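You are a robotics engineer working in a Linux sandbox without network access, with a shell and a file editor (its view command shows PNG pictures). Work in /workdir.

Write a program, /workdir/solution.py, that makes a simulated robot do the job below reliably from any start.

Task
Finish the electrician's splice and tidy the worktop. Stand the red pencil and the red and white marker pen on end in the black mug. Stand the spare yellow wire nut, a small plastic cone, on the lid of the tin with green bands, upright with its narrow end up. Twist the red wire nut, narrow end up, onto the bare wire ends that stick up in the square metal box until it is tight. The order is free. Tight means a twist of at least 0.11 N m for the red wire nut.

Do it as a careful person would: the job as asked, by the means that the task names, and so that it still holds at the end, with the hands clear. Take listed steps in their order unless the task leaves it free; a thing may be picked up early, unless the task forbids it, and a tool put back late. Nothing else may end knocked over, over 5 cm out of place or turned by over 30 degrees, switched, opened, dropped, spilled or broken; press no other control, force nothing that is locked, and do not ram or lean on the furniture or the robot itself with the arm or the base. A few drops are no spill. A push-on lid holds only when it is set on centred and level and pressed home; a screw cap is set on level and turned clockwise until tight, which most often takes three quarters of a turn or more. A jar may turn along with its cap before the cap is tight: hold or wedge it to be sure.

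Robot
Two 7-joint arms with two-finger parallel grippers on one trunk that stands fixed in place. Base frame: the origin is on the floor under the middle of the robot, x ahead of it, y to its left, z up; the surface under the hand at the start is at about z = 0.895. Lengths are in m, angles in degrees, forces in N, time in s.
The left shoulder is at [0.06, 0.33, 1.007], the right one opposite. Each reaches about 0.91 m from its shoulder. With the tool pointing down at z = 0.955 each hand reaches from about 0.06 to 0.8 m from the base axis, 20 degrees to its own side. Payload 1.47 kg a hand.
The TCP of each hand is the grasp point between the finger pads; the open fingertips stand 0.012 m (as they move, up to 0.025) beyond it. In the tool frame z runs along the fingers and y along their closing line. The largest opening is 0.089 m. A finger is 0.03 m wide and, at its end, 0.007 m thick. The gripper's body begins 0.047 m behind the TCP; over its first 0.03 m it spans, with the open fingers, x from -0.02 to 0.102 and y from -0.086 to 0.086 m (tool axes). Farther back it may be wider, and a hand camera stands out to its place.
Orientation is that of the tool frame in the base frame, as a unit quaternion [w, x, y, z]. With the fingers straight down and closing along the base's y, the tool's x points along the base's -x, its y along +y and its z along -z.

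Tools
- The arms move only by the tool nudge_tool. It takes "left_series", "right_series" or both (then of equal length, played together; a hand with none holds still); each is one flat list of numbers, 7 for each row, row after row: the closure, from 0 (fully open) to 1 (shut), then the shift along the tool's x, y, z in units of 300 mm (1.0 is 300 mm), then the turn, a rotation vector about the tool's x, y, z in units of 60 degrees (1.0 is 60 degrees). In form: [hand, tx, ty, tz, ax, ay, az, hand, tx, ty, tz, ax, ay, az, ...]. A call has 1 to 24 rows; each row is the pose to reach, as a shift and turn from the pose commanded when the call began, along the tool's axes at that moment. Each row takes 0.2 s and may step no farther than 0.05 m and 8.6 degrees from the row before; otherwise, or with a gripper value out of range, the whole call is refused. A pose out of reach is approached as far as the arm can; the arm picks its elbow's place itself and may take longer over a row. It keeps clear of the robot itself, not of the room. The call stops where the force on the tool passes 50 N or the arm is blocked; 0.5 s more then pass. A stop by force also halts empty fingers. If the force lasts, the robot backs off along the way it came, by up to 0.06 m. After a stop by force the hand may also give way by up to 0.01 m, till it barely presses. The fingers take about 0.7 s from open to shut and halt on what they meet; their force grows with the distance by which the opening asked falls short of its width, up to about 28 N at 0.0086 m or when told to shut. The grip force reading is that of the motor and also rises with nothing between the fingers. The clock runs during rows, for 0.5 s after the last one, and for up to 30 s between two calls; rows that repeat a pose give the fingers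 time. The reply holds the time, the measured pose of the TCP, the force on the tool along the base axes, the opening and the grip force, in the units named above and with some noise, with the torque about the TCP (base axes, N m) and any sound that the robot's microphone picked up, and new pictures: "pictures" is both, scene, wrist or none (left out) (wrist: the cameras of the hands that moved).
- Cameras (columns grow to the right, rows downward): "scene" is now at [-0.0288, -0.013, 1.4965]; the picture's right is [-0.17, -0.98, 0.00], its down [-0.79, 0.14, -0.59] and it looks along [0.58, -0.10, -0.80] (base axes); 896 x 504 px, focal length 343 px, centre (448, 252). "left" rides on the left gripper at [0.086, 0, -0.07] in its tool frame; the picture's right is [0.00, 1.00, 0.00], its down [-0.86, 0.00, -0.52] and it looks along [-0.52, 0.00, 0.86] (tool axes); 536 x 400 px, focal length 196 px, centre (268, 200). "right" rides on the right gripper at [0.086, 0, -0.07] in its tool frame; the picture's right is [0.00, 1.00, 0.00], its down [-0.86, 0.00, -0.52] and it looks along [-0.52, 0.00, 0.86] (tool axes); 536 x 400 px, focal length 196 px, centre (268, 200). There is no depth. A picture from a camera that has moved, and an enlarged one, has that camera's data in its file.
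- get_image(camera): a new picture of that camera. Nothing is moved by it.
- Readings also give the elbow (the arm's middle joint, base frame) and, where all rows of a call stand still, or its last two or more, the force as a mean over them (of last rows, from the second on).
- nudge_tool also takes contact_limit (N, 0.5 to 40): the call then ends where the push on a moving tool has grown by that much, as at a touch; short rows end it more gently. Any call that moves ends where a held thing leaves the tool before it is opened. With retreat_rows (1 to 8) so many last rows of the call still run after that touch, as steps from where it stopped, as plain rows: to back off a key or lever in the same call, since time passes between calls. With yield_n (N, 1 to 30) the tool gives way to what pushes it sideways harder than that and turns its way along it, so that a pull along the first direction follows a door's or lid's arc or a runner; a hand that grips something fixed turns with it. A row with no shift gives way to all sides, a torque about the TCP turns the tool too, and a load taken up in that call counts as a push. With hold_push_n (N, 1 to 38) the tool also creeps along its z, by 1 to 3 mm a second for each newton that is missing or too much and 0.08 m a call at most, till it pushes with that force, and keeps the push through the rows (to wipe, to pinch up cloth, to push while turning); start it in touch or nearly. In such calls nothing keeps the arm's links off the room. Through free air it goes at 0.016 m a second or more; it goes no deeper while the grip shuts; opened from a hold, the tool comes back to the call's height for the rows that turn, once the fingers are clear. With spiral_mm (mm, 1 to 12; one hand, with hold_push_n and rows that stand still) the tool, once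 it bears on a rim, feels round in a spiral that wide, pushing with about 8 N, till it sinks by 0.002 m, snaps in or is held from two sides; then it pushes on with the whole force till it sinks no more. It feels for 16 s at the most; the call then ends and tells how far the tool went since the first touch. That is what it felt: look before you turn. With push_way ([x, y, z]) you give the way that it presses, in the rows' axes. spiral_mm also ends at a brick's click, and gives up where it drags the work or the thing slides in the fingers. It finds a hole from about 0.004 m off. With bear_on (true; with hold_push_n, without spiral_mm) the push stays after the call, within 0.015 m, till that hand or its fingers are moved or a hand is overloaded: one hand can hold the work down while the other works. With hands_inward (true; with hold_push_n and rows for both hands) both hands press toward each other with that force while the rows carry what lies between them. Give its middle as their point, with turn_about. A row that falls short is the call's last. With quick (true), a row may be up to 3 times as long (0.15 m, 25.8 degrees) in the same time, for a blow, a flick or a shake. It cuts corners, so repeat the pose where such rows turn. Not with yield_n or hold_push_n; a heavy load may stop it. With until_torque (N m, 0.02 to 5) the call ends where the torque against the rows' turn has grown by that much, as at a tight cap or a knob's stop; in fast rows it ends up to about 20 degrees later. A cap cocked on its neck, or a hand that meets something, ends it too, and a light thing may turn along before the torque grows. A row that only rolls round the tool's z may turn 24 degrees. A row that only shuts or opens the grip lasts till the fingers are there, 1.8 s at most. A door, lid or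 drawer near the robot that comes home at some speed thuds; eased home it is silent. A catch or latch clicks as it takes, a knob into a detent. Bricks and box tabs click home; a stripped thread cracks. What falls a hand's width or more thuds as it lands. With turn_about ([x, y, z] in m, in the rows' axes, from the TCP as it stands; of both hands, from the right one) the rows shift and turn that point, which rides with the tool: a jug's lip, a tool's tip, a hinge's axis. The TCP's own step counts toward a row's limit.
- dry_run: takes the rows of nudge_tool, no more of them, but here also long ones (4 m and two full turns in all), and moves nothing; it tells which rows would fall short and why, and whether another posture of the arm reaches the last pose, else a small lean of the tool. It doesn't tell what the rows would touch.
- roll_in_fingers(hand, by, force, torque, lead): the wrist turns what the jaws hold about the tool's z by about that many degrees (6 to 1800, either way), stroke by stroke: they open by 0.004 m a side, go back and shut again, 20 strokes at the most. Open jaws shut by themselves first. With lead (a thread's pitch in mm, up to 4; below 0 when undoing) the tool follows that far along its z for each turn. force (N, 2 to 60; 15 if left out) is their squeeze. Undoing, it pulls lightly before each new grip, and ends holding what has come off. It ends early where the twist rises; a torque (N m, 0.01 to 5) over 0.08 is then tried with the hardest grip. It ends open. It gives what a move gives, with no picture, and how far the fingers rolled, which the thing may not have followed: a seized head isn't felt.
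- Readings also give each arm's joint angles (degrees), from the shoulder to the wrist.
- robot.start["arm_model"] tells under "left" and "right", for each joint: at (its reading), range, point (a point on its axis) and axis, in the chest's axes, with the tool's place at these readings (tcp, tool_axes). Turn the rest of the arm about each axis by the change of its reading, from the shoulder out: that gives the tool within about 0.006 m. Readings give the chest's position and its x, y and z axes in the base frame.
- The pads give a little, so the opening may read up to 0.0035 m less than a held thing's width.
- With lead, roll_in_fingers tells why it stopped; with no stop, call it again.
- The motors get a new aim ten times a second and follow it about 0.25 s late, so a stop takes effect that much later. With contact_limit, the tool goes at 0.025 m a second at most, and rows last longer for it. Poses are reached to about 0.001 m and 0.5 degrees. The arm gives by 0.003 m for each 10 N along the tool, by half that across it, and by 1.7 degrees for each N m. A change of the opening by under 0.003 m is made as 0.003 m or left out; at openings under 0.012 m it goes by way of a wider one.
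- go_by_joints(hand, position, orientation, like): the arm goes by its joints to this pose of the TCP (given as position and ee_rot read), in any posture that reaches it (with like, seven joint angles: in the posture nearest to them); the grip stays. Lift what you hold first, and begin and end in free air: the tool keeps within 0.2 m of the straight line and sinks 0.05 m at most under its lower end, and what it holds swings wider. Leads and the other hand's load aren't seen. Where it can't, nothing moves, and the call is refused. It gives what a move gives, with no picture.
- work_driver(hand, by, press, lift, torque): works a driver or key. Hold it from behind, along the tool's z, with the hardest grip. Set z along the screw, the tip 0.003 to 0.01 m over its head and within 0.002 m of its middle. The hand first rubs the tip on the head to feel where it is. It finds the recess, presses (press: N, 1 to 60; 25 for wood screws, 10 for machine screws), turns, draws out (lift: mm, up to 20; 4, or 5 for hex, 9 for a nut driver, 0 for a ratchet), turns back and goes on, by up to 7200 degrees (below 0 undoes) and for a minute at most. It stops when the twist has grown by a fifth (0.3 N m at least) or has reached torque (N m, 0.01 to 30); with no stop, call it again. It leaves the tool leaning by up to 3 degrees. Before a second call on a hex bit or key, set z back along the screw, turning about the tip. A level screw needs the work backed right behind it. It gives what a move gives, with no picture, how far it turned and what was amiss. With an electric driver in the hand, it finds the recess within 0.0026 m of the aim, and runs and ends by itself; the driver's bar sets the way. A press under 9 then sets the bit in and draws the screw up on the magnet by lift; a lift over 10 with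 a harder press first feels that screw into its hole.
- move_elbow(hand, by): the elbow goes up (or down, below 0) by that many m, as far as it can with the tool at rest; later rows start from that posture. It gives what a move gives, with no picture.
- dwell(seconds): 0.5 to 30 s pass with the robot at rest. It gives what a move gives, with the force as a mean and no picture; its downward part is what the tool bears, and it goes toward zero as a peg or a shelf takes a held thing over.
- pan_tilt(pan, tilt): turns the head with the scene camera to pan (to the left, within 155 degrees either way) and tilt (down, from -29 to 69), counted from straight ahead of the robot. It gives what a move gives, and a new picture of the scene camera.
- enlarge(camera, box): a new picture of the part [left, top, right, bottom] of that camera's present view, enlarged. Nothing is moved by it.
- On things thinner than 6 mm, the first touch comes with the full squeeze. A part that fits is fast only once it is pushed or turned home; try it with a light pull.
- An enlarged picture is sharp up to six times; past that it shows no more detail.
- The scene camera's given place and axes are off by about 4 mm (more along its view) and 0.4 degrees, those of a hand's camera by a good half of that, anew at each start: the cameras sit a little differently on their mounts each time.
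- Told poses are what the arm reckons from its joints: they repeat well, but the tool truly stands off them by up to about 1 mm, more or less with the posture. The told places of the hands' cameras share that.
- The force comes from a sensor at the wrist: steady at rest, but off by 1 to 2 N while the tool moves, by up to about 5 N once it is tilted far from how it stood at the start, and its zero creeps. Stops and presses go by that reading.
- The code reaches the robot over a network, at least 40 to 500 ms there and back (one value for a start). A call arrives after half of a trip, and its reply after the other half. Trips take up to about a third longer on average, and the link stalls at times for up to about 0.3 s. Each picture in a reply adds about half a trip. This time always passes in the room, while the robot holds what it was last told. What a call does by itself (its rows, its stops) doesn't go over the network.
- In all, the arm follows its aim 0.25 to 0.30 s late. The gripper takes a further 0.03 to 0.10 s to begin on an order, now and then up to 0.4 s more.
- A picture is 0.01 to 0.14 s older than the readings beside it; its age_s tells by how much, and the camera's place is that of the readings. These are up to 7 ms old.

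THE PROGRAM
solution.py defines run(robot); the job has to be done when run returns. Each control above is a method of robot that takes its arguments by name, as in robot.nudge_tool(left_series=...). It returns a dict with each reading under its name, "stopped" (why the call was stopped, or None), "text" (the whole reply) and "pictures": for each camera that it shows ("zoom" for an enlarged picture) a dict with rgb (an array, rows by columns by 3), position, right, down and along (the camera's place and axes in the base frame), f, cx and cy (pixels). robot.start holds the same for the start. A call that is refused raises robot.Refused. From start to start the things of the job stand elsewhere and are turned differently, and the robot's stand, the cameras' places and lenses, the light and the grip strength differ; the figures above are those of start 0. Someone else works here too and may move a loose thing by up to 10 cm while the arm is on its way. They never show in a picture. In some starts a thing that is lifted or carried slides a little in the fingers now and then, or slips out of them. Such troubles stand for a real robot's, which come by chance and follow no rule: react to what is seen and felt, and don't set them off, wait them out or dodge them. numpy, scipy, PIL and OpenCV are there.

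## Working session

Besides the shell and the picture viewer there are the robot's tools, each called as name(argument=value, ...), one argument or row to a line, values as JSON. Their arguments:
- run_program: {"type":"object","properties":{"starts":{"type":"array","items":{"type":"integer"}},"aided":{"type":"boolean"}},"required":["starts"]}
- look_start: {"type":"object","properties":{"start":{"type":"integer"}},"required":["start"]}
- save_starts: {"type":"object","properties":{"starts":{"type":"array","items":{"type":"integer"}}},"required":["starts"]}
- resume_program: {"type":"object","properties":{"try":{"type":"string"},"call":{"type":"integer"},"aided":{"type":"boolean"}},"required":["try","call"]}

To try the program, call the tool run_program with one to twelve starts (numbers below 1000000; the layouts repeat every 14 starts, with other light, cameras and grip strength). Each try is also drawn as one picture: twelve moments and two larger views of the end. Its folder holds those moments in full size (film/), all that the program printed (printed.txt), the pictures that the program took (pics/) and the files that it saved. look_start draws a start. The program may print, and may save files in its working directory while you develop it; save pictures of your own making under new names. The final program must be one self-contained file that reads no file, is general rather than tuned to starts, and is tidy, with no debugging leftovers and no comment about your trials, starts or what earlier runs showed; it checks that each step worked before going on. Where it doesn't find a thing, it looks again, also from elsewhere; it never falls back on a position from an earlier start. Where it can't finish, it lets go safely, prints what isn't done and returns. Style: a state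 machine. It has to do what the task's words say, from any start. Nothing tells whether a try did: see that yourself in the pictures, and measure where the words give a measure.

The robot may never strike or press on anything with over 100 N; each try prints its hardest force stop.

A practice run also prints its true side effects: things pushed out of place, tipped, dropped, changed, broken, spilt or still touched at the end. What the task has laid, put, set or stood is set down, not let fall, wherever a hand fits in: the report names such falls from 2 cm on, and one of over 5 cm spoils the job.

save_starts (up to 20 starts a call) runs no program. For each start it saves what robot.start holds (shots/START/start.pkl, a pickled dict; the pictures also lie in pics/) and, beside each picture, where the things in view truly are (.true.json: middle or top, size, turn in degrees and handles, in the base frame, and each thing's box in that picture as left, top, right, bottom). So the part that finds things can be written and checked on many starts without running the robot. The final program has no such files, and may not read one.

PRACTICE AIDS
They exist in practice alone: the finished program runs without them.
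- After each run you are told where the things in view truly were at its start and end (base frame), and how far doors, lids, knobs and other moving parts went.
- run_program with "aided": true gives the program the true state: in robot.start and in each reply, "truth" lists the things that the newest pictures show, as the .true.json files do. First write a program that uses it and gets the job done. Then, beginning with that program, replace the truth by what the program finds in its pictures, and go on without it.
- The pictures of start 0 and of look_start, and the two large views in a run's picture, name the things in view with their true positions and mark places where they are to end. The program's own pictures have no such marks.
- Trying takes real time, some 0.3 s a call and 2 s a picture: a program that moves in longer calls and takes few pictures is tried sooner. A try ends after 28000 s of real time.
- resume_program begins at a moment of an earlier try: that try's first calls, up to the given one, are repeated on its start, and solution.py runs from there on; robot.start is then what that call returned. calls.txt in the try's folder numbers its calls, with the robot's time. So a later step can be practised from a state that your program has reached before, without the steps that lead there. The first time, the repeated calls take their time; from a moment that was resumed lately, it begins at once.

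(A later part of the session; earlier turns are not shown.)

```bash
cd /workdir; cat dev/p2_vision.py
```

```text
# ------------------------------------------------------------------- vision

RING = heading(np.arange(0, 360, 15.0))
NUT_RINGS = [(-NUT_HEIGHT / 2, NUT_BASE), (-0.008, NUT_BASE), (NUT_HEIGHT / 2, NUT_TOP)]
PAINT = {  # for each part of a thing: its shade, if it has one, and its rings as place along the thing and radius
    "red nut": [("red", NUT_RINGS)],
    "yellow nut": [("yellow", NUT_RINGS)],
    "wire": [("copper", [(-WIRE_BARE / 2, WIRE_RADIUS), (WIRE_BARE / 2, WIRE_RADIUS)])],
    "marker": [("red", [(-0.0675, 0.008), (-0.06, 0.008)]), ("pale", [(-0.06, 0.0083), (0.019, 0.0083)]),
               ("red", [(0.021, 0.009), (0.0675, 0.009)])],
    "pencil": [("red", [(-0.0675, 0.0036), (0.0675, 0.0036)])],
    "tin": [(shade, [(low, TIN_RADIUS), (high, TIN_RADIUS)]) for shade, low, high in (
        ("green", 0.012, 0.0215), ("label", 0.0215, 0.0835), ("green", 0.0835, 0.106), (None, 0.106, TIN_HEIGHT))],
    "mug": [("dark", [(0.002, 0.037), (MUG_HEIGHT - 0.002, MUG_RADIUS)]), ("pale", [(MUG_HEIGHT - 0.001, MUG_RADIUS)]),
            ("plain", [(0.07, MUG_BORE)]), ("dark", [(0.03, 0.032)])],
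}
HANDLE = [(0.04, 0.082), (0.062, 0.08), (0.072, 0.055), (0.06, 0.028), (0.04, 0.02)]  # out from the mug's axis, and up
SURROUND = {  # the shade that must not go on beyond the outline, and how far out that is checked
    "red nut": ("red", 0.004), "yellow nut": ("yellow", 0.004), "wire": ("copper", 0.0015),
    "marker": ("red", 0.005), "pencil": ("red", 0.004),
    "tin": ("green", 0.01), "mug": ("dim", 0.01), "box": ("dim", 0.01),
}
POSSIBLE, LIKELY, SURE, CERTAIN = 0.3, 0.45, 0.55, 0.72  # scores of a fit


def ramp(values, zero, one):
    return np.clip((values - zero) / (one - zero), 0, 1)


def shades_of(rgb):
    """For each shade, how much each pixel has it, judged against the colour of the bench's wood."""
    r, g, b = np.log(cv2.GaussianBlur(rgb.astype(np.float32), (0, 0), 0.8) + 6).transpose(2, 0, 1)
    colour = np.stack([r - g, g - b, (r + g + b) / 3], -1)
    sample = colour[::3, ::3].reshape(-1, 3)
    wood = sample[((sample > [0.05, 0.15, 3.9]) & (sample < [0.5, 0.55, 9.0])).all(1)]
    wood = np.median(wood, 0) if len(wood) > 0.1 * len(sample) else np.array([0.21, 0.29, 4.8])
    redder, yellower, lighter = (colour - wood.astype(np.float32)).transpose(2, 0, 1)
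    grey = ramp(redder + yellower, -0.12, -0.3) * ramp(redder, -0.55, -0.4)
    dark = ramp(lighter, -0.6, -1.0) * ramp(abs(redder + 0.1) + abs(yellower + 0.1), 0.7, 0.45)
    shades = {
        "red": ramp(redder, 0.25, 0.5) * ramp(yellower, 0.6, 0.3),
        "yellow": ramp(yellower, 0.33, 0.55) * ramp(redder, 0.6, 0.4),
        "green": ramp(redder, -0.35, -0.6) * ramp(yellower, -0.2, -0.05),
        "copper": ramp(r - g, 0.25, 0.42) * ramp(r - b, 0.4, 0.65) * ramp(g - b, 0.0, 0.1),
        "pale": grey * ramp(lighter, -0.9, -0.5),
        "dark": dark,
        "plain": np.maximum(grey, dark),
    }
    shades["dim"] = shades["plain"] * (1 - 0.65 * ramp(lighter, -0.25, 0.1))
    shades["label"] = np.maximum(shades["pale"], 0.6 * (1 - shades["green"]))
    shades["marked"] = np.maximum.reduce([shades[s] for s in ("red", "yellow", "green", "plain")])
    return shades


def painted_parts(thing):
    """The convex parts of a thing: a shade and corner points for each."""
    axis = UP if thing.name in VESSELS else thing.axis
    out = thing.axis if thing.name in VESSELS else unit(np.cross(axis, UP if abs(axis[2]) < 0.9 else [1.0, 0, 0]))
    frame = np.array([out, np.cross(axis, out), axis])
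    if thing.name == "box":
        square = np.vstack([corner * 0.9 + RING * 0.1 for corner in grid([-1, 1], [-1, 1], [0])]) * BOX_HALF
        foot, waist, rim = (square + UP * BOX_HEIGHT * share for share in (0.0, 0.5, 1.0))
        parts = [(None, np.vstack([foot, waist])), ("pale", np.vstack([waist, rim])), ("dim", rim * [0.94, 0.94, 1])]
    else:
        parts = [(shade, np.vstack([RING * radius + UP * place for place, radius in rings]))
                 for shade, rings in PAINT[thing.name]]
    if thing.name == "mug":
        bends = [np.array([x, 0, z]) + grid(*[[-0.004, 0.004]] * 3) for x, z in HANDLE]
        parts = [("dark", np.vstack(pair)) for pair in zip(bends, bends[1:])] + parts
    return [(shade, thing.centre + points @ frame) for shade, points in parts]


def outline(thing):
    return np.vstack([points for _, points in painted_parts(thing)])


def body_of(vessel):
    """Corner points of a vessel without its handle."""
    return np.vstack([points for _, points in painted_parts(vessel)[-4:]])


class Picture:
    """A picture with the pinhole camera that took it, and a mask of the pixels that are not blocked."""

    def __init__(self, rgb, position, axes, focal, centre):
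        self.rgb, self.position, self.axes, self.focal, self.centre = rgb, position, axes, focal, centre
        self.size = np.array(rgb.shape[1::-1])
        self.maps, self.masks = {}, [np.ones(rgb.shape[:2], np.float32)]

    @classmethod
    def of(cls, data, offset=0.0):
        return cls(np.asarray(data["rgb"]), np.array(data["position"], float) + offset,
                   unit(np.array([data["right"], data["down"], data["along"]], float)),
                   float(data["f"]), np.array([data["cx"], data["cy"]], float))

    def project(self, points):
        local = (np.asarray(points) - self.position) @ self.axes.T
        return self.centre + self.focal * local[..., :2] / np.maximum(local[..., 2:], 1e-3)

    def hit(self, pixels, z):
        """Where the rays of pixels meet a level plane."""
        rays = (np.asarray(pixels, float) - self.centre) / self.focal @ self.axes[:2] + self.axes[2]
        return self.position + rays * ((z - self.position[2]) / np.minimum(rays[..., 2:], -1e-6))

    def scale(self, point):
        """Pixels for each metre at a point."""
        return self.focal / max(float((point - self.position) @ self.axes[2]), 1e-3)

    def shows(self, points):
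        pixels = self.project(points)
        return ((pixels >= 0) & (pixels < self.size)).all(-1)

    def behind(self, screens, windows=()):
        """The same picture without what lies behind some convex screens, save for their windows."""
        mask = np.ones_like(self.masks[0])
        for value, shapes in enumerate((screens, windows)):
            for points in shapes:
                if ((points - self.position) @ self.axes[2]).min() > 0.01:
                    cv2.fillConvexPoly(mask, cv2.convexHull(self.project(points).astype(np.int32)), value)
        return self.masked(mask)

    def masked(self, mask):
        picture = copy.copy(self)
        picture.masks = [mask * self.masks[0]]
        return picture

    def shade(self, name, halvings=0):
        """The map of a shade, at the picture's size halved so many times."""
        if not self.maps:
            self.maps.update({shade: [values] for shade, values in shades_of(self.rgb).items()})
        return halved(self.maps[name], halvings)

    def shade_at(self, name, points):
        """The shade at which points of the room are seen; zero where they are not."""
        x, y = np.moveaxis(np.clip(self.project(points), 0, self.size - 1).astype(int), -1, 0)
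        return self.shade(name)[y, x] * self.masks[0][y, x] * self.shows(points)

    def match(self, thing, grain):
        """From 0 to 1: how well the picture shows every shade of the thing, seen with pixels of about grain."""
        scale = self.scale(thing.centre)
        halvings = int(np.clip(np.log2(grain * scale), 0, 5))
        mask, parts = halved(self.masks, halvings), painted_parts(thing)
        if thing.name not in VESSELS:
            parts.sort(key=lambda part: -np.linalg.norm(part[1].mean(0) - self.position))
        polygons = [self.project(points) / 2 ** halvings - 0.5 for _, points in parts]
        beyond, width = SURROUND[thing.name]
        width, corners = max(2, round(width * scale / 2 ** halvings)), np.vstack(polygons)
        low, high = np.floor(corners.min(0) - width).astype(int), np.ceil(corners.max(0) + width + 1).astype(int)
        first, last = np.maximum(low, 0), np.minimum(high, mask.shape[::-1])
        if (last <= first).any() or (high - low).max() > 1500:
            return 0.0
        shades, labels = list(dict.fromkeys(shade for shade, _ in parts)), np.zeros((high - low)[::-1], np.uint8)
        for (shade, _), polygon in zip(parts, polygons):
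            hull = cv2.convexHull(np.round((polygon - low) * 16).astype(np.int32))
            cv2.fillConvexPoly(labels, hull, shades.index(shade) + 1, shift=4)
        rim = (cv2.dilate(labels, np.ones((2 * width + 1,) * 2, np.uint8)) > 0) & (labels == 0)
        (x0, y0), (x1, y1), (u0, v0), (u1, v1) = first, last, first - low, last - low

        def measure(shade, region):
            """The region's area in view, and the share of it that has the shade."""
            region = region[v0:v1, u0:u1]
            weights = mask[y0:y1, x0:x1][region]
            area = float(weights.sum())
            return area, float(self.shade(shade, halvings)[y0:y1, x0:x1][region] @ weights) / (area + 0.5)

        areas, shares = np.array([measure(shade, labels == label) for label, shade in enumerate(shades, 1) if shade]).T
        weights = np.sqrt(areas) + 0.1 * np.sqrt(areas.sum()) + 1e-9
        inside = np.exp(np.average(np.log(0.02 + 0.98 * shares), weights=weights))
        in_view = np.interp(measure(beyond, labels > 0)[0] / max(np.count_nonzero(labels), 1), [0, 0.25, 0.6], [0, 0.8, 1])
        return float(inside * in_view * (1 - measure(beyond, rim)[1]))


def halved(pyramid, halvings):
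    while len(pyramid) <= halvings:
        pyramid.append(cv2.resize(pyramid[-1], None, fx=0.5, fy=0.5, interpolation=cv2.INTER_AREA))
    return pyramid[halvings]


def fit(picture, thing, freedoms, step, finest):
    """Moves a thing to where it best matches a picture; each freedom shifts its two ends."""
    while True:
        grain = min(step, thing.radius / 2)
        thing, improved = replace(thing, score=picture.match(thing, grain)), True
        while improved:
            improved = False
            for freedom, sign in itertools.product(freedoms(thing), (1, -1)):
                trial = thing.with_ends(*(thing.ends + sign * step * np.array(freedom)))
                trial.score = picture.match(trial, grain)
                if trial.score > thing.score + 1e-5:
                    thing, improved = trial, True
        if step <= finest:
            return thing
        step /= 2


def sliding(thing):
    """The freedoms of a thing that rests on something level."""
    along = heading(bearing(thing.axis))
    across = np.cross(UP, along)
    turning = [] if thing.upright or thing.name == "tin" else [(across, -across)]
    return [(along, along), (across, across), (along + across,) * 2, (along - across,) * 2, *turning]


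def best_fits(picture, guesses, freedoms=sliding, count=3):
    """Fits the most promising of the guesses that lie apart; the best fit comes first."""
    if not guesses:
        return []
    radius, chosen = guesses[0].radius, []
    for guess in sorted(guesses, key=lambda g: -picture.match(g, min(radius / 2, 0.005))):
        if all(abs(guess.ends - other.ends).max() > guess.length / 2 for other in chosen):
            chosen.append(guess)
            if len(chosen) == count:
                break
    step, finest = min(guesses[0].length / 8, 0.008), min(radius / 30 if guesses[0].upright else radius / 8, 0.001)
    return sorted((fit(picture, g, freedoms, step, finest) for g in chosen), key=lambda t: -t.score)


def blobs(picture, shade, z, least, most):
    """Patches of a shade as points on a level plane, if their area in square metres is within bounds."""
    patches = (picture.shade(shade) * picture.masks[0] > 0.5).astype(np.uint8)
    count, labels, stats, middles = cv2.connectedComponentsWithStats(patches)
    for label in range(1, count):
        x, y, w, h, area = stats[label]
        if least < area / picture.scale(picture.hit(middles[label], z)) ** 2 < most and area > 3:
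            rows, columns = np.nonzero(labels[y:y + h, x:x + w] == label)
            yield picture.hit(np.stack([columns + x + 0.5, rows + y + 0.5], 1), z)


def front_edge(picture):
    """How far ahead of the robot the bench's top begins."""
    xs = np.arange(WORKTOP[0, 0], 0.55, 0.005)
    marked = picture.shade_at("marked", grid(xs, np.linspace(-0.3, 0.3, 61), [TABLE])).reshape(len(xs), -1)
    return float(xs[np.argmax(np.cumsum(marked.mean(1) - 0.6))])


def guesses_for(picture, name, area, floor):
    """Rough placings of a thing on a level floor, wherever in an area the picture has its colour."""
    if name in VESSELS:
        spots = grid(np.arange(*WORKTOP[:, 0], 0.015), np.arange(*WORKTOP[:, 1], 0.015), [floor])
        radius, top = SIZES[name][1], Thing(name, np.zeros(3)).top
        spots = spots[area.holds(spots, radius / 2)]
        if name == "tin":
            promise = picture.shade_at("green", spots[:, None] + RING * radius + top * 0.8).mean(1)
        else:
            inner = np.vstack([RING[::3] * radius * 0.6 + top * share for share in (0.2, 0.5, 0.8)])
            promise = (picture.shade_at("plain", spots[:, None] + inner).mean(1)
                       - 0.6 * picture.shade_at("plain", spots[:, None] + RING * radius * 1.7 + top * 0.4).mean(1))
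        spots = spots[[i for i in np.argsort(-promise)[:400] if promise[i] > 0.1]]
        return [Thing(name, spot, heading(yaw)) for spot in spots for yaw in ((0.0, 30.0, 60.0) if name == "box" else (0.0,))]
    guesses = []
    if name in NUTS:
        for points in blobs(picture, SURROUND[name][0], floor + 0.01, 4e-5, 9e-4):
            middle = points.mean(0)
            guesses.append(Thing(name, at_height(middle, floor + NUT_HEIGHT / 2)))
            guesses += [Thing(name, at_height(middle, floor + 0.0062), unit(heading(yaw) - 0.13 * UP))
                        for yaw in np.arange(0, 360, 30.0)]
    else:
        for points in blobs(picture, "red", floor + SIZES[name][1], 1e-4, 2.5e-3):
            middle = points.mean(0)
            line = np.linalg.eigh(np.cov(points.T))[1][:, 2]
            guesses += [Thing(name, middle + axis * (((points - middle) @ axis).max() - 0.0675), axis)
                        for axis in (line, -line)]
    return [g for g in guesses if area.holds(g.centre)]


def hidden(eye, points, things):
    """The share of the points that the things hide from an eye."""
    points = np.atleast_2d(points)
    rays = points + unit(eye - points) * np.arange(0.0, 0.2, 0.004)[:, None, None]
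    return float(np.mean(np.any([(t.distance(rays) < 0).any(0) for t in things] + [[False] * len(points)], 0)))


def find(picture, name, area, others=(), floor=TABLE):
    """Fits of a thing that stands or lies on a level floor and is no part of the others, best first."""
    vessels = [t for t in others if t.name in VESSELS and t.name != name]
    solids = vessels + [t for t in others if t.name in PENS and name in NUTS]
    if name == "mug":
        picture = picture.masked(1 - picture.shade("red"))
    elif name not in VESSELS:
        picture = picture.behind([body_of(t) for t in vessels])

    def free(thing):
        if name in VESSELS:
            return all(apart(t.centre, thing.centre) > 0.9 * (t.radius + thing.radius) for t in vessels)
        return all(t.distance(np.linspace(*thing.ends, 9)).min() > -0.002 for t in solids)

    found = best_fits(picture, guesses_for(picture, name, area, floor), count=6 if area.within > 0.05 else 3)
    found = [t for t in found if t.score > POSSIBLE and area.holds(t.centre) and free(t)]
    if name == "mug":
        found = [best_fits(picture, [replace(m, axis=way) for way in RING], count=1)[0] for m in found]
    for thing in found:
        if name == "box":
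            tips = (find_upright(picture, tip, thing.top - UP * WIRE_BARE, 0.012) for tip in ("wire", "red nut"))
            thing.score *= 1.0 if any(tips) else 0.6
        if name in NUTS and floor == TABLE:
            thing.score *= 1 - 0.25 * picture.shade_at("marked", thing.centre + np.vstack([RING * 0.019, RING * 0.024])).mean()
        if name in NUTS and not thing.upright:
            thing.score *= 0.87
    return sorted(found, key=lambda t: -t.score)


def find_upright(picture, name, foot, within):
    """The best fit of a wire end or nut that stands at the height of a point and near it, or None."""
    z, area = foot[2] + SIZES[name][0] / 2, 2 * SIZES[name][0] * SIZES[name][1]
    guesses = [Thing(name, points.mean(0)) for points in blobs(picture, SURROUND[name][0], z, area / 8, area * 4)]
    found = best_fits(picture, [g for g in guesses if apart(g.centre, foot) < within])
    return found[0] if found and found[0].score > POSSIBLE else None


def find_in_mug(picture, name, mug):
    """The best fit of a pen that stands in the mug, or None."""
    length, radius = SIZES[name]
    floor, room = mug.centre + UP * (MUG_FLOOR + radius / 2), MUG_BORE - radius
    guesses = []
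    for low, high in itertools.product(np.vstack([RING[::2] * room, np.zeros(3)]), np.vstack([RING * room, np.zeros(3)])):
        axis = unit(mug.top + high - floor - low)
        guesses += [Thing(name, floor + low + axis * length / 2, axis * sign) for sign in (1, -1)]

    def leaning(pen):
        return [freedom for way in RING[:12:6] for freedom in ((way, 0 * way), (0 * way, way), (way, way))]

    picture = picture.behind([body_of(mug)], [mug.top + RING * MUG_BORE])
    best = best_fits(picture, guesses, leaning, count=2)[0]
    return best if best.score > POSSIBLE and mug_holds(mug, best) else None


def mug_holds(mug, pen):
    return pen.upright and apart(pen.centre, mug.centre) < MUG_RADIUS


def slide_in_hand(picture, thing, up):
    """How far toward its foot a held thing is from where it is thought to be, by its bands of colour; None if unseen."""
    shade, reach = SURROUND[thing.name][0], min(0.04, thing.length / 2)
    places, slides = np.arange(-0.1 * thing.length, thing.length / 2 + reach, 0.0005), np.arange(-reach, reach, 0.0005)
    across = unit(np.cross(up, picture.position - thing.centre))
    line = thing.centre + np.cross(across, up) * thing.radius - np.outer(places, up)
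    strip = line[:, None] + np.outer(np.linspace(-1, 1, 15), across) * (thing.radius + 0.002)
    seen = np.sort(picture.shade_at(shade, strip), 1)[:, -3:].mean(1)
    along = (slides[:, None] - places) * np.sign(up @ thing.axis)
    painted = np.any([(along > rings[0][0]) & (along < rings[-1][0]) for s, rings in PAINT[thing.name] if s == shade], 0)
    best = np.argmax(painted @ (seen - 0.4))
    return float(slides[best]) if painted[best].any() and seen[painted[best]].mean() > 0.5 else None


class Cameras:
    """Takes whole, enlarged and pieced pictures with the head and hand cameras."""

    HEAD_PAN, HEAD_TILT = 0.0, 46.0
    MOST_ZOOM, TILE_ZOOM = 6, 3

    def __init__(self, link, arms):
        self.link, self.arms = link, arms
        self.views = {name: Picture.of(data) for name, data in link.readings["pictures"].items()}
        self.mounts = {side: (self.views[side].axes @ arm.pose.axes, arm.pose.to_tool(self.views[side].position))
                       for side, arm in arms.items()}
        self.head_errors = {}

    @property
    def head_offset(self):
        """The shift that brings what the head camera tells into line with what the hands' cameras tell."""
        return np.median(list(self.head_errors.values()), 0) if self.head_errors else np.zeros(3)

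    def view(self, camera):
        """The camera as it stands now, with old pixels."""
        old = self.views[camera]
        if camera not in self.arms:
            return old
        pose, (axes, position) = self.arms[camera].pose, self.mounts[camera]
        return Picture(old.rgb, pose.to_base(position), axes @ pose.axes.T, old.focal, old.centre)

    def picture(self, camera, data):
        return Picture.of(data, 0.0 if camera in self.arms else self.head_offset)

    def past_hand(self, camera, picture):
        """A picture without the part that the hand itself fills."""
        if camera not in self.arms:
            return picture
        arm = self.arms[camera]
        return picture.behind([arm.pose.to_base(points) for points in hand_screens(round(arm.width, 3))])

    def aim_head(self):
        reply = self.link.call("pan_tilt", pan=self.HEAD_PAN, tilt=self.HEAD_TILT)
        self.views["scene"] = Picture.of(reply["pictures"]["scene"])

    def whole(self, camera):
        return self.picture(camera, self.link.call("get_image", camera=camera)["pictures"][camera])

    def enlarged(self, camera, corner, size):
        box = [int(v) for v in (*corner, *(corner + size))]
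        return self.picture(camera, self.link.call("enlarge", camera=camera, box=box)["pictures"]["zoom"])

    def close_up(self, camera, points, margin):
        """An enlarged picture that shows the points and a margin around them."""
        view, points = self.view(camera), np.atleast_2d(points)
        pixels, border = view.project(points), margin * view.scale(points.mean(0))
        low, high = pixels.min(0) - border, pixels.max(0) + border
        share = max(((high - low) / view.size).max(), 1 / self.MOST_ZOOM)
        if share > 0.85:
            return self.whole(camera)
        size = np.round(view.size * share)
        return self.enlarged(camera, np.round(np.clip((low + high - size) / 2, 0, view.size - size)), size)

    def pieced(self, camera, points):
        """One sharp picture of the part of the view that holds the points, pieced from enlarged ones."""
        view, zoom = self.view(camera), self.TILE_ZOOM
        pixels, size = view.project(points), view.size // zoom
        low = np.clip(pixels.min(0), 0, view.size - size).astype(int)
        high = np.clip(pixels.max(0), low + size, view.size).astype(int)
        canvas = np.zeros((*((high - low) * zoom)[::-1], 3), np.uint8)
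        counts = np.ceil((high - low) / size).astype(int)
        for corner in grid(*(np.linspace(a, b, n) for a, b, n in zip(low, high - size, counts))).astype(int):
            tile = self.enlarged(camera, corner, size)
            (x, y), (w, h) = (corner - low) * zoom, size * zoom
            canvas[y:y + h, x:x + w] = cv2.resize(tile.rgb, (int(w), int(h)), interpolation=cv2.INTER_AREA)
        return Picture(canvas, tile.position, tile.axes, view.focal * zoom, (view.centre - low) * zoom)
```

```bash
cd /workdir; cat dev/p3_motion.py
```

```text
# ------------------------------------------------------------------- motion

class Link:
    """Passes calls to the robot and keeps its newest readings."""

    def __init__(self, robot):
        self.robot, self.readings = robot, dict(robot.start)

    def call(self, name, **arguments):
        try:
            reply = getattr(self.robot, name)(**arguments)
        except self.robot.Refused as refusal:
            raise Trouble(f"{name} was refused: {refusal}") from refusal
        self.readings.update(reply)
        return reply


class Arm:
    """One arm: its readings, the grasp of what it holds, and the ways in which the job moves it."""

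    ROWS, ROW_SHIFT, ROW_TURN = 24, 0.3, 60.0
    STEP, TURN_STEP = 0.02, 7.0
    STILL = (np.zeros(3), np.zeros(3))

    def __init__(self, link, side):
        self.link, self.side = link, side
        self.model = Kinematics(link.readings["arm_model"][side], np.array(link.readings["chest position"]))
        self.closure = float(np.clip(1 - self.width / FULL_OPENING, 0, 1))
        self.load = None

    def read(self, name):
        return np.array(self.link.readings[f"{self.side}_{name}"], float)

    @property
    def width(self):
        return float(self.read("width"))

    @property
    def joints(self):
        return self.read("joint angles")

    @property
    def pose(self):
        return Pose(self.read("position"), Rotation.from_quat(np.roll(self.read("ee_rot"), -1)).as_matrix())

    def rows(self, rows, **options):
        """Plays rows of shift and turn along the tool's axes; returns why it stopped, if it did."""
        series = [float(v) for shift, spin in rows
                  for v in (self.closure, *np.divide(shift, self.ROW_SHIFT), *np.divide(spin, self.ROW_TURN))]
        return self.link.call("nudge_tool", **{f"{self.side}_series": series}, **options)["stopped"]

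    def head_for(self, goal, step, **options):
        """Goes straight toward a pose, as far as one call takes it; returns why it stopped, if it did."""
        shift, spin = self.pose.to_tool(goal.position), self.pose.spin_to(goal)
        count = int(max(np.linalg.norm(shift) / step, np.linalg.norm(spin) / self.TURN_STEP)) + 1
        shares = [*np.linspace(0, 1, count + 1)[1:], 1.0][:self.ROWS]
        return self.rows([(shift * s, spin * s) for s in shares], **options)

    def miss(self, goal):
        """How far the tool is off a pose, with a degree counted as two millimetres."""
        return max(np.linalg.norm(self.pose.position - goal.position), 0.002 * np.linalg.norm(self.pose.spin_to(goal)))

    def move(self, goal, within=0.002, step=STEP, **options):
        """Goes straight to a pose and checks that it arrives."""
        for _ in range(4):
            stopped = self.head_for(goal, step, **options)
            if stopped:
                raise Trouble(f"the {self.side} hand was stopped: {stopped}")
            if self.miss(goal) < within:
                return
        if self.miss(goal) > 2 * within + 0.002:
            raise Trouble(f"the {self.side} hand fell short of its place")

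    def feel(self, shift, force=2.0, step=0.002):
        """Creeps along a shift until it touches something; tells whether it did."""
        goal = self.pose.shifted(shift)
        for _ in range(int(np.linalg.norm(shift) / step / self.ROWS) + 1):
            if self.head_for(goal, step, contact_limit=force):
                return True
        return False

    def open_to(self, opening):
        self.closure = float(np.clip(1 - opening / FULL_OPENING, 0, 1))
        self.rows([self.STILL] * 2)

    def swing(self, joints):
        """Goes to a posture by the joints, or where the robot declines that, straight to its pose."""
        pose = self.model.shape(joints)[0]
        quaternion = np.roll(Rotation.from_matrix(pose.axes).as_quat(), 1)
        try:
            stopped = self.link.call("go_by_joints", hand=self.side, position=pose.position.tolist(),
                                     orientation=quaternion.tolist(), like=joints.tolist())["stopped"]
        except Trouble:
            stopped = self.move(pose, 0.01)
        if stopped:
            raise Trouble(f"the {self.side} arm was stopped: {stopped}")


# ----------------------------------------------------------------- planning

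@dataclass
class Grasp:
    """Where the hand shuts on a thing; the thing, and the way along it that is to point up, are in the tool frame."""
    pose: Pose
    opening: float
    held: Thing
    up: np.ndarray
    cost: float = 0.0
    seen_at: float = 0.0  # how far along its axis the hand's camera, with its own error, puts the thing from there

    @property
    def name(self):
        return self.held.name

    @property
    def foot(self):
        return self.held.centre - self.up * self.held.length / 2

    def carried(self, pose):
        return Thing(self.name, pose.to_base(self.held.centre), pose.axes @ self.held.axis)

    @property
    def was_upright(self):
        return self.carried(self.pose).upright

    def standing(self, foot, yaw, lean=0.0):
        """The tool pose that stands the thing on a point, leaning away from the hand."""
        tilt = np.degrees(np.arctan2(self.up[0], -self.up[2]))
        return Pose.facing(yaw, tilt - np.sign(tilt) * lean).with_point(self.foot, foot)


def hover(pose, height=0.045):
    return pose.shifted(UP * height)


class Planner:
    """Chooses viewpoints, grasps, places and routes that are in reach and keep clear of the known things."""

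    CRUISE = 0.135  # above the table, for whatever travels far
    LINK_RADIUS = 0.055
    EYE = np.array([0.086, 0.0, -0.07])  # the hand's camera in the tool frame
    SWING = np.array([45.0, 45, 45, 45, 60, 60, 100])  # the most that each joint turns in one call
    HOLD = {"marker": 0.052, "pencil": 0.056, "red nut": -0.004, "yellow nut": -0.004}  # from the middle, lying

    def __init__(self, things):
        self.things = things

    def others(self, *names):
        return [thing for name, thing in self.things.items() if name not in names]

    @staticmethod
    def gap(points, things):
        return np.min([t.distance(points).min(-1) for t in things] + [np.ones(points.shape[:-2])], 0)

    def clearance(self, shapes, opening, things, load=None):
        """For each shape of the arm, the least gap that arm, hand and load leave."""
        fingers, body = (np.array([pose.to_base(points) for pose, _ in shapes]) for points in hand_points(round(opening, 3)))
        links = np.array([points for _, points in shapes])
        gaps = [self.gap(fingers, things), self.gap(body, things), body[..., 2].min(1) - TABLE,
                np.minimum(self.gap(links, things), links[..., 2].min(1) - TABLE) - self.LINK_RADIUS]
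        if load:
            shaft = np.linspace(*load.held.ends, 12)
            gaps.append(self.gap(np.array([pose.to_base(shaft) for pose, _ in shapes]), things) - load.held.radius)
        return np.min(gaps, 0)

    def cost(self, arm, poses, opening, things, room=0.025, load=None):
        """How strained the arm is and how short of room in the worst of the poses; infinite if one can't be taken."""
        shapes, strains = [], []
        for pose in poses:
            joints, strain = arm.model.posture(pose)
            if joints is None:
                return np.inf
            shapes.append(arm.model.shape(joints))
            strains.append(strain)
        gap = self.clearance(shapes, opening, things, load).min()
        return np.inf if gap < 0.001 else max(strains) + 6 * max(0.0, 1 - gap / room) ** 2

    def viewpoint(self, arm, spot, name, slant):
        """The cost and the pose from which the hand's camera best looks at a spot, slanting by about so much."""
        blockers, options = [t for t in self.others(name) if t.name in VESSELS], []
        for twist, more, height in itertools.product((0, 45, -45, 90, -90, 135, -135), (0, -10, 12, 25), (0.28, 0.36)):
            yaw = arm.model.outward(spot) + twist
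            eye = at_height(spot, TABLE) + height * (UP - heading(yaw) * np.tan(np.radians(slant + more)))
            pose = Pose.facing(yaw, 15 + slant + more).with_point(self.EYE, eye)
            cost = self.cost(arm, [pose], arm.width, self.others(), 0.04, arm.load)
            if np.isfinite(cost):
                cost += 10 * hidden(eye, at_height(spot, TABLE + 0.01) + RING[::3] * 0.015, blockers)
                options.append((cost + (more / 12) ** 2 + abs(twist) / 200 + 20 * (height - 0.28), pose))
        return min(options, key=lambda option: option[0], default=(np.inf, None))

    def route(self, arm, goal):
        """Postures on a clear way to a pose, each near enough to the one before to be reached in one swing."""
        start, (end, _) = arm.joints, arm.model.posture(goal)
        if end is None:
            raise Trouble(f"the place is out of the {arm.side} hand's reach")
        things = self.others(arm.load.name if arm.load else None)
        lowest = np.vstack([*hand_points(round(arm.width, 3)), *([arm.load.held.ends] if arm.load else [])])

        def raised(joints, height):
            pose = arm.model.shape(joints)[0]
            lift = TABLE + height - pose.to_base(lowest)[:, 2].min()
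            inward = unit(level(arm.model.shoulder - pose.position))
            options = [(*arm.model.posture(pose.shifted(UP * lift + inward * pull), joints), pull)
                       for pull in np.arange(0, 0.2, 0.025)] if lift > 0.01 else []
            best = min(options, key=lambda option: max(option[1], 4.0) + option[2], default=[None])[0]
            return [] if best is None else [best]

        def spaced(stops, step):
            return [q for a, b in zip(stops, stops[1:])
                    for q in np.linspace(a, b, int(max(abs(b - a) / step)) + 2)[1:]]

        def risk(stops):
            shapes = [arm.model.shape(q) for q in [start, *spaced(stops, self.SWING / 14)]]
            gaps = self.clearance(shapes, arm.width, things, arm.load)
            if gaps.min() < min(gaps[0], gaps[-1], 0.006) - 0.002:
                return np.inf
            points = np.array([pose.to_base(lowest) for pose, _ in shapes])
            gone, left = (np.linalg.norm(points - ends, axis=2).max(1) for ends in (points[0], points[-1]))
            wanted = np.minimum(0.035, np.minimum(gaps[0] + 0.15 * gone, gaps[-1] + 0.15 * left))
            aside = np.minimum(apart(points, points[0]), apart(points, points[-1]))
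            floor = TABLE + np.clip(2 * aside, 0.005, self.CRUISE)
            return 100 * (wanted - gaps).max() + 30 * max(0.0, (floor - points[..., 2]).max())

        best, best_cost = None, np.inf
        for height in (0.0, *(self.CRUISE + np.arange(0.01, 0.2, 0.04))):
            first, last = raised(start, height), raised(end, height)
            for stops in {len(a) + 2 * len(b): [start, *a, *b, end] for a in ([], first) for b in ([], last)}.values():
                cost = risk(stops) + 0.15 * len(stops) + height
                if cost < best_cost:
                    best, best_cost = stops, cost
            if best_cost < 0.7 + height:
                break
        if best is None:
            raise Trouble(f"no clear way for the {arm.side} hand")
        return spaced(best, self.SWING)

    @staticmethod
    def grasp(thing, point, yaw, tilt, up):
        """The grasp that has a point of the thing in the middle of what the pads cover at its height."""
        opening = 2 * thing.radius + 0.022
        depth = point[2] - thing.bottom - (0.005 if thing.upright else 0.0)
        side, t = np.sign(tilt) or 1.0, np.radians(max(abs(tilt), 0.01))
        middle = (min(depth / np.tan(t), 2 * FINGER_HALF / np.cos(t) - depth * np.tan(t)) - depth * np.tan(t)) / 2
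        corner = point - side * middle * heading(yaw) - depth * UP
        pose = Pose.facing(yaw, tilt).with_point([-side * FINGER_HALF, 0, finger_reach(opening)], corner)
        return Grasp(pose, opening, Thing(thing.name, pose.to_tool(thing.centre), thing.axis @ pose.axes), up @ pose.axes)

    def grasp_like(self, grasp, thing):
        """The grasp of the same kind for the thing as it is now seen."""
        before = grasp.carried(grasp.pose)
        axis = thing.axis * np.sign(thing.axis @ before.axis)
        yaw = grasp.pose.yaw + (0.0 if thing.upright else bearing(axis) - bearing(before.axis))
        pose = Pose.facing(yaw, grasp.pose.tilt).with_point(grasp.held.centre, thing.centre)
        return replace(grasp, pose=pose)

    def grasps(self, arm, thing):
        """The possible grasps of a standing nut, or of a lying thing that is to be stood on end, best first."""
        if thing.upright:
            tilts = (0,) if thing.name == "red nut" else (0, 15, 30, -15)
            found = [self.grasp(thing, thing.centre, yaw, tilt, UP) for yaw in range(0, 360, 15) for tilt in tilts]
        else:
            found = [self.grasp(thing, thing.centre + axis * self.HOLD[thing.name], bearing(-axis * np.sign(tilt)), tilt, axis)
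                     for axis in ((thing.axis, -thing.axis) if thing.name in PENS else (thing.axis,))
                     for tilt in (-25, -10, 10, 25, 35, 45, 55)]
        things = self.others(thing.name, "tin" if thing.bottom > TABLE + TIN_HEIGHT / 2 else None)
        for grasp in found:
            slant = grasp.pose.tilt / 25 if thing.upright else (grasp.pose.tilt - 40) / 50
            grasp.cost = slant ** 2 + self.cost(arm, [grasp.pose, hover(grasp.pose)], grasp.opening, things)
        return sorted((g for g in found if np.isfinite(g.cost)), key=lambda g: g.cost)

    def on_tin(self, arm, grasp):
        """The cost and the pose that stands the held nut in the middle of the tin's lid."""
        poses = [grasp.standing(self.things["tin"].top, yaw) for yaw in range(0, 360, 15)]
        things = self.others(grasp.name, "tin")
        return min(((self.cost(arm, [p, hover(p)], grasp.opening, things), p) for p in poses), key=lambda option: option[0])

    def on_wire(self, arm, grasp, stroke):
        """The cost and the first pose of the best clockwise stroke that twists the held nut on the wire."""
        wire, things = self.things["box"].top, self.others(grasp.name, "box")
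        yaws = arm.model.outward(wire) + np.arange(140.0, -141.0, -10.0)
        poses = [grasp.standing(wire - UP * 0.01, yaw) for yaw in yaws]
        costs = [self.cost(arm, [p, hover(p)], grasp.opening, things) for p in poses]
        span = int(stroke / 10) + 1
        return min(((max(costs[i:i + span]), poses[i]) for i in range(len(poses) - span + 1)), key=lambda option: option[0])

    def in_mug(self, arm, grasp, step=10, shun=()):
        """The cost and the poses, over the mug and in it, that stand the held pen on its floor."""
        mug, things = self.things["mug"], self.others(grasp.name)
        inside = [t for t in things if t.name in PENS and mug_holds(mug, t)]
        floor = mug.centre + UP * MUG_FLOOR
        rise = max([mug.top[2]] + [t.ends[:, 2].max() for t in inside]) + 0.025 - floor[2]
        offsets = np.vstack([np.zeros(3), *(RING * r for r in (0.007, 0.013, 0.019))])
        offsets = offsets[[all(apart(floor + o, spot) > 0.012 for spot in shun) for o in offsets]]
        best = (np.inf, None, None)
        for yaw, lean in itertools.product(range(0, 360, step), (0, 10, 16)):
            pose = grasp.standing(floor, yaw, lean)
            axis = pose.axes @ grasp.up
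            shafts = (floor - level(axis) * MUG_HEIGHT / 2 + offsets)[:, None] + np.linspace(0, axis * rise / axis[2], 20)
            rooms = self.gap(shafts, [mug, *inside]) - grasp.held.radius
            pose = pose.shifted(shafts[rooms.argmax(), 0] - floor)
            above = pose.shifted(axis * rise / axis[2])
            cost = 150 * max(0.0, 0.014 - rooms.max()) + (pose.tilt / 70) ** 4 + (0.0 if lean or inside else 1.0)
            if cost < best[0]:
                cost += self.cost(arm, [pose, above], grasp.opening, things, 0.018)
            if cost < best[0]:
                best = (cost, above, pose)
        return best

    def at_rest(self, arm, grasp, spot):
        """The cost and the pose that puts the held thing down on a spot: a pen lying, a nut standing."""
        if grasp.name in PENS:
            poses = [Pose.facing(yaw, grasp.pose.tilt).with_point(grasp.held.centre, spot + UP * grasp.held.radius)
                     for yaw in (0, 180, -20, 20, 160, 200)]
        else:
            poses = [grasp.standing(spot, yaw, 0 if grasp.was_upright else 20) for yaw in range(0, 360, 30)]
        things, tips = self.others(grasp.name), hand_points(round(2 * grasp.held.radius, 3))[0]
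        poses = [hover(p, max(0.0, TABLE - p.to_base(tips)[:, 2].min())) for p in poses]
        return min(((self.cost(arm, [p, hover(p)], grasp.opening, things), p) for p in poses), key=lambda option: option[0])
```

```bash
cd /workdir; sed -n 1,300p dev/p4_job.py
```

```text
# ------------------------------------------------------------------ the job

class Job:
    """The state machine. Each state is a method that takes one step, checks it, and returns the next state.

    survey > choose > locate > approach > grip > carry > (seat > twist | set_on_tin | put_in_mug) > check > choose,
    and finish when nothing is left. A thing that must first be brought in reach or stood up goes from carry
    to set_down. Any Trouble leads to recover.
    """

    PLACES = {"red nut": "box", "yellow nut": "tin", "marker": "mug", "pencil": "mug"}
    UNDONE = {"red nut": "the red wire nut is not tight on the wire ends",
              "yellow nut": "the yellow wire nut does not stand on the tin",
              "marker": "the marker pen does not stand in the mug",
              "pencil": "the pencil does not stand in the mug"}
    WIDTHS = {"red nut": (0.011, 0.019), "yellow nut": (0.011, 0.019), "marker": (0.013, 0.023), "pencil": (0.004, 0.011)}
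    SLANTS = {"tin": (35, 48)}  # of the first and second look at a thing, where it is not 0 and 30
    MOST_SETBACKS = 8  # for each thing
    STROKE, TIGHT, ENOUGH = 170.0, 0.125, 0.16  # a stroke's turn; twists in N m that count as tight, and that are aimed at
    GUARD = 6.0  # the push that ends a move near things

    def __init__(self, robot):
        self.link = Link(robot)
        self.arms = {side: Arm(self.link, side) for side in ("left", "right")}
        self.cameras = Cameras(self.link, self.arms)
        self.things, self.leads, self.head_saw, self.seen_closely = {}, {}, {}, set()
        self.planner = Planner(self.things)
        self.overview, self.bench = None, None
        self.sent, self.done, self.sure = set(), set(), set()  # pieces that may be, were seen, and are last seen in place
        self.setbacks = dict.fromkeys(self.PLACES, 0)
        self.piece, self.arm, self.grasp = "red nut", self.arms["left"], None
        self.detour, self.way_out, self.shunned = False, None, []

    def run(self):
        state = self.survey
        while state:
            try:
                state = state()
            except Trouble as trouble:
                print(f"{self.piece}: {trouble}")
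                self.setbacks[self.piece] += 1
                state = self.recover if self.setbacks[self.piece] < 2 * self.MOST_SETBACKS else self.give_up

    @property
    def place(self):
        return self.things[self.PLACES[self.piece]]

    # ---- states

    def survey(self):
        """With both arms out of the way, finds everything with the head camera; a vessel that it misses, with a hand's."""
        for arm in self.arms.values():
            self.park(arm)
        if self.overview is None:
            self.cameras.aim_head()
        self.overview = self.cameras.pieced("scene", grid(*WORKTOP.T, [TABLE, TABLE + TIN_HEIGHT]))
        self.bench = self.bench or Area(front_edge(self.overview))
        seen = []
        for name in VESSELS + PENS + NUTS:
            if name in self.done or (self.arm.load and name == self.piece):
                continue
            self.leads[name] = leads = find(self.overview, name, self.bench, seen)
            if leads and leads[0].score > SURE:
                seen.append(leads[0])
                self.head_saw[name] = leads[0].centre - self.cameras.head_offset
                self.remember(leads[0])
                if leads[0].score > CERTAIN:
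                    self.sent.discard(name)
            elif name not in VESSELS:
                self.things.pop(name, None)
        for name in VESSELS:
            if name not in self.things:
                with contextlib.suppress(Trouble):
                    self.look_for(name)
        return self.carry if self.arm.load else self.choose

    def choose(self):
        for name in self.PLACES:
            if name not in self.done and self.setbacks[name] < self.MOST_SETBACKS:
                self.piece = name
                return self.locate
        return self.finish

    def locate(self):
        """Looks closely at the piece's place and at the piece."""
        piece = self.look_at_place()
        if piece is None:
            piece = self.look_for(self.piece)
        elif self.piece == "red nut":
            return self.regrip
        elif self.is_placed(piece):
            return self.tick_off
        self.choose_grasp(piece)
        return self.approach

    def approach(self):
        """Brings the open hand over the piece and sees it again from there."""
        arm, piece = self.arm, self.things[self.piece]
        self.make_way(arm)
        arm.open_to(self.grasp.opening)
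        if piece.name == "red nut" and piece.upright:
            seen = self.sight_twice(piece, lambda yaw: hover(self.grasp.standing(piece.ends[0], yaw), 0.06))
        else:
            self.travel(arm, hover(self.grasp.pose))
            seen = self.see_again(piece)
        self.things[piece.name] = seen
        self.grasp = self.planner.grasp_like(self.grasp, seen)
        self.travel(arm, hover(self.grasp.pose))
        self.refresh(self.cameras.past_hand(arm.side, self.cameras.whole(arm.side)), VESSELS)
        return self.grip

    def grip(self):
        """Lowers the hand round the piece, shuts it and lifts."""
        arm, grasp = self.arm, self.grasp
        self.way_out = hover(grasp.pose)
        if grasp.was_upright:
            arm.move(grasp.pose, 0.0004, 0.005, contact_limit=self.GUARD)
        else:
            arm.move(hover(grasp.pose, 0.006), 0.001, 0.005, contact_limit=self.GUARD)
            if not arm.feel(-UP * 0.012) or arm.miss(grasp.pose) > 0.004:
                raise Trouble("the fingertips did not come down on what it lies on")
        arm.open_to(0.0)
        if not self.holds(arm):
            arm.open_to(grasp.opening)
            raise Trouble("the fingers did not shut on it")
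        arm.load = grasp
        self.sent.add(self.piece)
        self.sure.clear()
        grasp.seen_at = self.sight_load()
        if abs(grasp.seen_at) > 0.015:
            self.let_go()
            raise Trouble("it does not sit in the fingers as planned")
        del self.things[self.piece]
        self.leave()
        return self.carry

    def carry(self):
        """Chooses where the held piece goes."""
        self.check_load()
        if self.detour or self.setbacks[self.piece] >= self.MOST_SETBACKS:
            return self.set_down
        return {"box": self.seat, "tin": self.set_on_tin, "mug": self.put_in_mug}[self.place.name]

    def seat(self):
        """Finds the wire ends from two sides and lowers the red nut onto them."""
        arm, box = self.arm, self.look_for("box")
        self.require_reach(self.planner.on_wire(arm, arm.load, self.STROKE)[0])
        wire = self.sight_twice(Thing("wire", box.top - UP * WIRE_BARE / 2),
                                lambda yaw: arm.load.standing(box.top + UP * 0.035, yaw))
        self.things["box"] = box = box.shifted(level(wire.centre - box.centre))
        yaw = self.planner.on_wire(arm, arm.load, self.STROKE)[1].yaw
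        self.travel(arm, arm.load.standing(box.top + UP * 0.035, yaw))
        self.check_load()
        self.see_again(wire)
        self.way_out = arm.pose
        arm.move(arm.load.standing(box.top + UP * 0.006, yaw), 0.0004, 0.005, contact_limit=self.GUARD)
        touched = arm.feel(-UP * 0.018, 3.0)
        if not touched or box.top[2] - arm.pose.to_base(arm.load.foot)[2] < 0.002:
            raise Trouble("it did not slip over the wire ends")
        return self.twist

    def regrip(self):
        """Takes hold again of a red nut that sits on the wire ends but is not yet tight."""
        nut = self.things["red nut"]
        grasp = self.planner.grasp(nut, nut.centre, 0.0, 0.0, UP)
        self.make_way(min(self.arms.values(), key=lambda arm: self.planner.on_wire(arm, grasp, self.STROKE)[0]))
        arm = self.arm
        arm.open_to(grasp.opening)
        nut = self.sight_twice(nut, lambda yaw: hover(grasp.standing(nut.ends[0], yaw)))
        self.things["box"] = self.place.shifted(level(nut.centre - self.place.centre))
        cost, pose = self.planner.on_wire(arm, grasp, self.STROKE)
        self.require_reach(cost)
        self.way_out = hover(pose)
        self.travel(arm, self.way_out)
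        arm.move(pose, 0.0004, 0.005, contact_limit=self.GUARD)
        arm.open_to(0.0)
        return self.twist

    def twist(self):
        """Turns the red nut clockwise, stroke by stroke, until the wrist feels it tight."""
        arm, start, tight = self.arm, self.arm.pose, False
        arm.load, idle = None, arm.read("torque")[2]
        self.things["red nut"] = Thing("red nut", self.place.top + UP * 0.005)
        for _ in range(7):
            if not self.holds(arm):
                raise Trouble("the fingers did not shut on it")
            turns = [(np.zeros(3), UP * angle) for angle in np.arange(10.0, self.STROKE + 1, 10.0)]
            stopped = arm.rows(turns, hold_push_n=10, until_torque=0.14)
            if stopped:
                tight = self.draw_tight(idle)
            arm.open_to(0.027)
            if tight:
                break
            self.turn_back(start)
            arm.open_to(0.0)
        self.let_go()
        self.way_out = hover(arm.pose)
        if not tight:
            raise Trouble("it did not get tight")
        self.leave()
        return self.check

    def set_on_tin(self):
        """Sets the yellow nut down in the middle of the lid."""
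        arm, tin = self.arm, self.look_for("tin")
        cost, pose = self.planner.on_tin(arm, arm.load)
        self.require_reach(cost)
        self.way_out = hover(pose)
        self.travel(arm, self.way_out)
        self.check_load()
        pose = arm.load.standing(tin.top, pose.yaw)
        arm.move(hover(pose, 0.012), 0.002, 0.005, contact_limit=self.GUARD)
        if not arm.feel(-UP * 0.022):
            raise Trouble("the lid was not felt")
        self.confirm_place(0.025)
        self.let_go()
        self.leave()
        return self.check

    def put_in_mug(self):
        """Turns the pen upright over the mug and lowers it until it stands on the floor."""
        arm = self.arm
        if "mug" not in self.seen_closely:
            self.look_at_place()
        cost, above, inside = self.planner.in_mug(arm, arm.load, shun=self.shunned)
        self.require_reach(cost)
        self.travel(arm, above)
        self.check_load()
        self.confirm_place(0.015)
        self.way_out, axis = above, inside.axes @ arm.load.up
        self.shunned = [inside.to_base(arm.load.foot)]
        sunk = inside.to_base(arm.load.foot)[2] - TABLE - MUG_FLOOR
        arm.move(inside.shifted(axis * (0.022 - sunk)), 0.002, 0.005, contact_limit=4.0)
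        if not arm.feel(-axis * 0.05) or arm.pose.to_base(arm.load.foot)[2] > TABLE + MUG_FLOOR + 0.016:
            raise Trouble("the mug's floor was not felt")
        self.confirm_place(0.02)
        self.shunned = []
        self.let_go()
        self.way_out = arm.pose.shifted(UP * 0.035 - arm.pose.axes[:, 2] * 0.045)
        self.leave()
        return self.check

    def set_down(self):
        """Puts the piece down on a free spot that both hands reach: a pen lying, a nut standing."""
        arm = self.arm
        cost, pose = self.resting_place(arm, arm.load)
        if not np.isfinite(cost):
            raise Trouble("no free spot to put it down")
        self.way_out = hover(pose)
        self.travel(arm, self.way_out)
        arm.move(hover(pose, 0.012), 0.002, 0.005, contact_limit=self.GUARD)
        if not arm.feel(-UP * 0.022):
            raise Trouble("the table was not felt")
        self.let_go()
        self.leave()
        self.setbacks[self.piece] += 1
        return self.choose

    def check(self):
        """Looks whether the piece is where it belongs."""
        piece = self.look_at_place()
        if piece is None or not self.is_placed(piece):
            raise Trouble("it is not seen in its place")
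        return self.tick_off

    def tick_off(self):
        self.done.add(self.piece)
        self.sure.add(self.piece)
        return self.choose

    def recover(self):
        """Backs out of whatever the hand is in, and takes a fresh look."""
        arm = self.arm
        if arm.load and not self.holds(arm):
            arm.load = None
        if not arm.load and arm.closure > 0.9:
            arm.open_to(min(arm.width + 0.022, FULL_OPENING))
        if self.way_out is None:
            self.way_out = hover(arm.pose, 0.02)
        self.leave()
        return self.survey

    def finish(self):
        """Clears the hands away and makes sure, with the head camera or else from close by, that all still holds."""
        for arm in self.arms.values():
            self.park(arm)
        for self.piece in [name for name in self.PLACES if name in self.done - self.sure]:
            self.done.discard(self.piece)
            picture = self.cameras.close_up("scene", [self.place.centre, self.place.top + UP * 0.08], 0.05)
            places = find(picture, self.place.name, self.bench.around(self.place.centre, 0.03))
            piece = self.piece_in(picture, self.piece, places[0]) if places else None
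            return self.tick_off if piece and self.is_placed(piece) else self.check
        return self.report

    def give_up(self):
        """Lowers whatever is held until it rests on something, lets go and backs off."""
        arm = self.arm
        with contextlib.suppress(Trouble):
```

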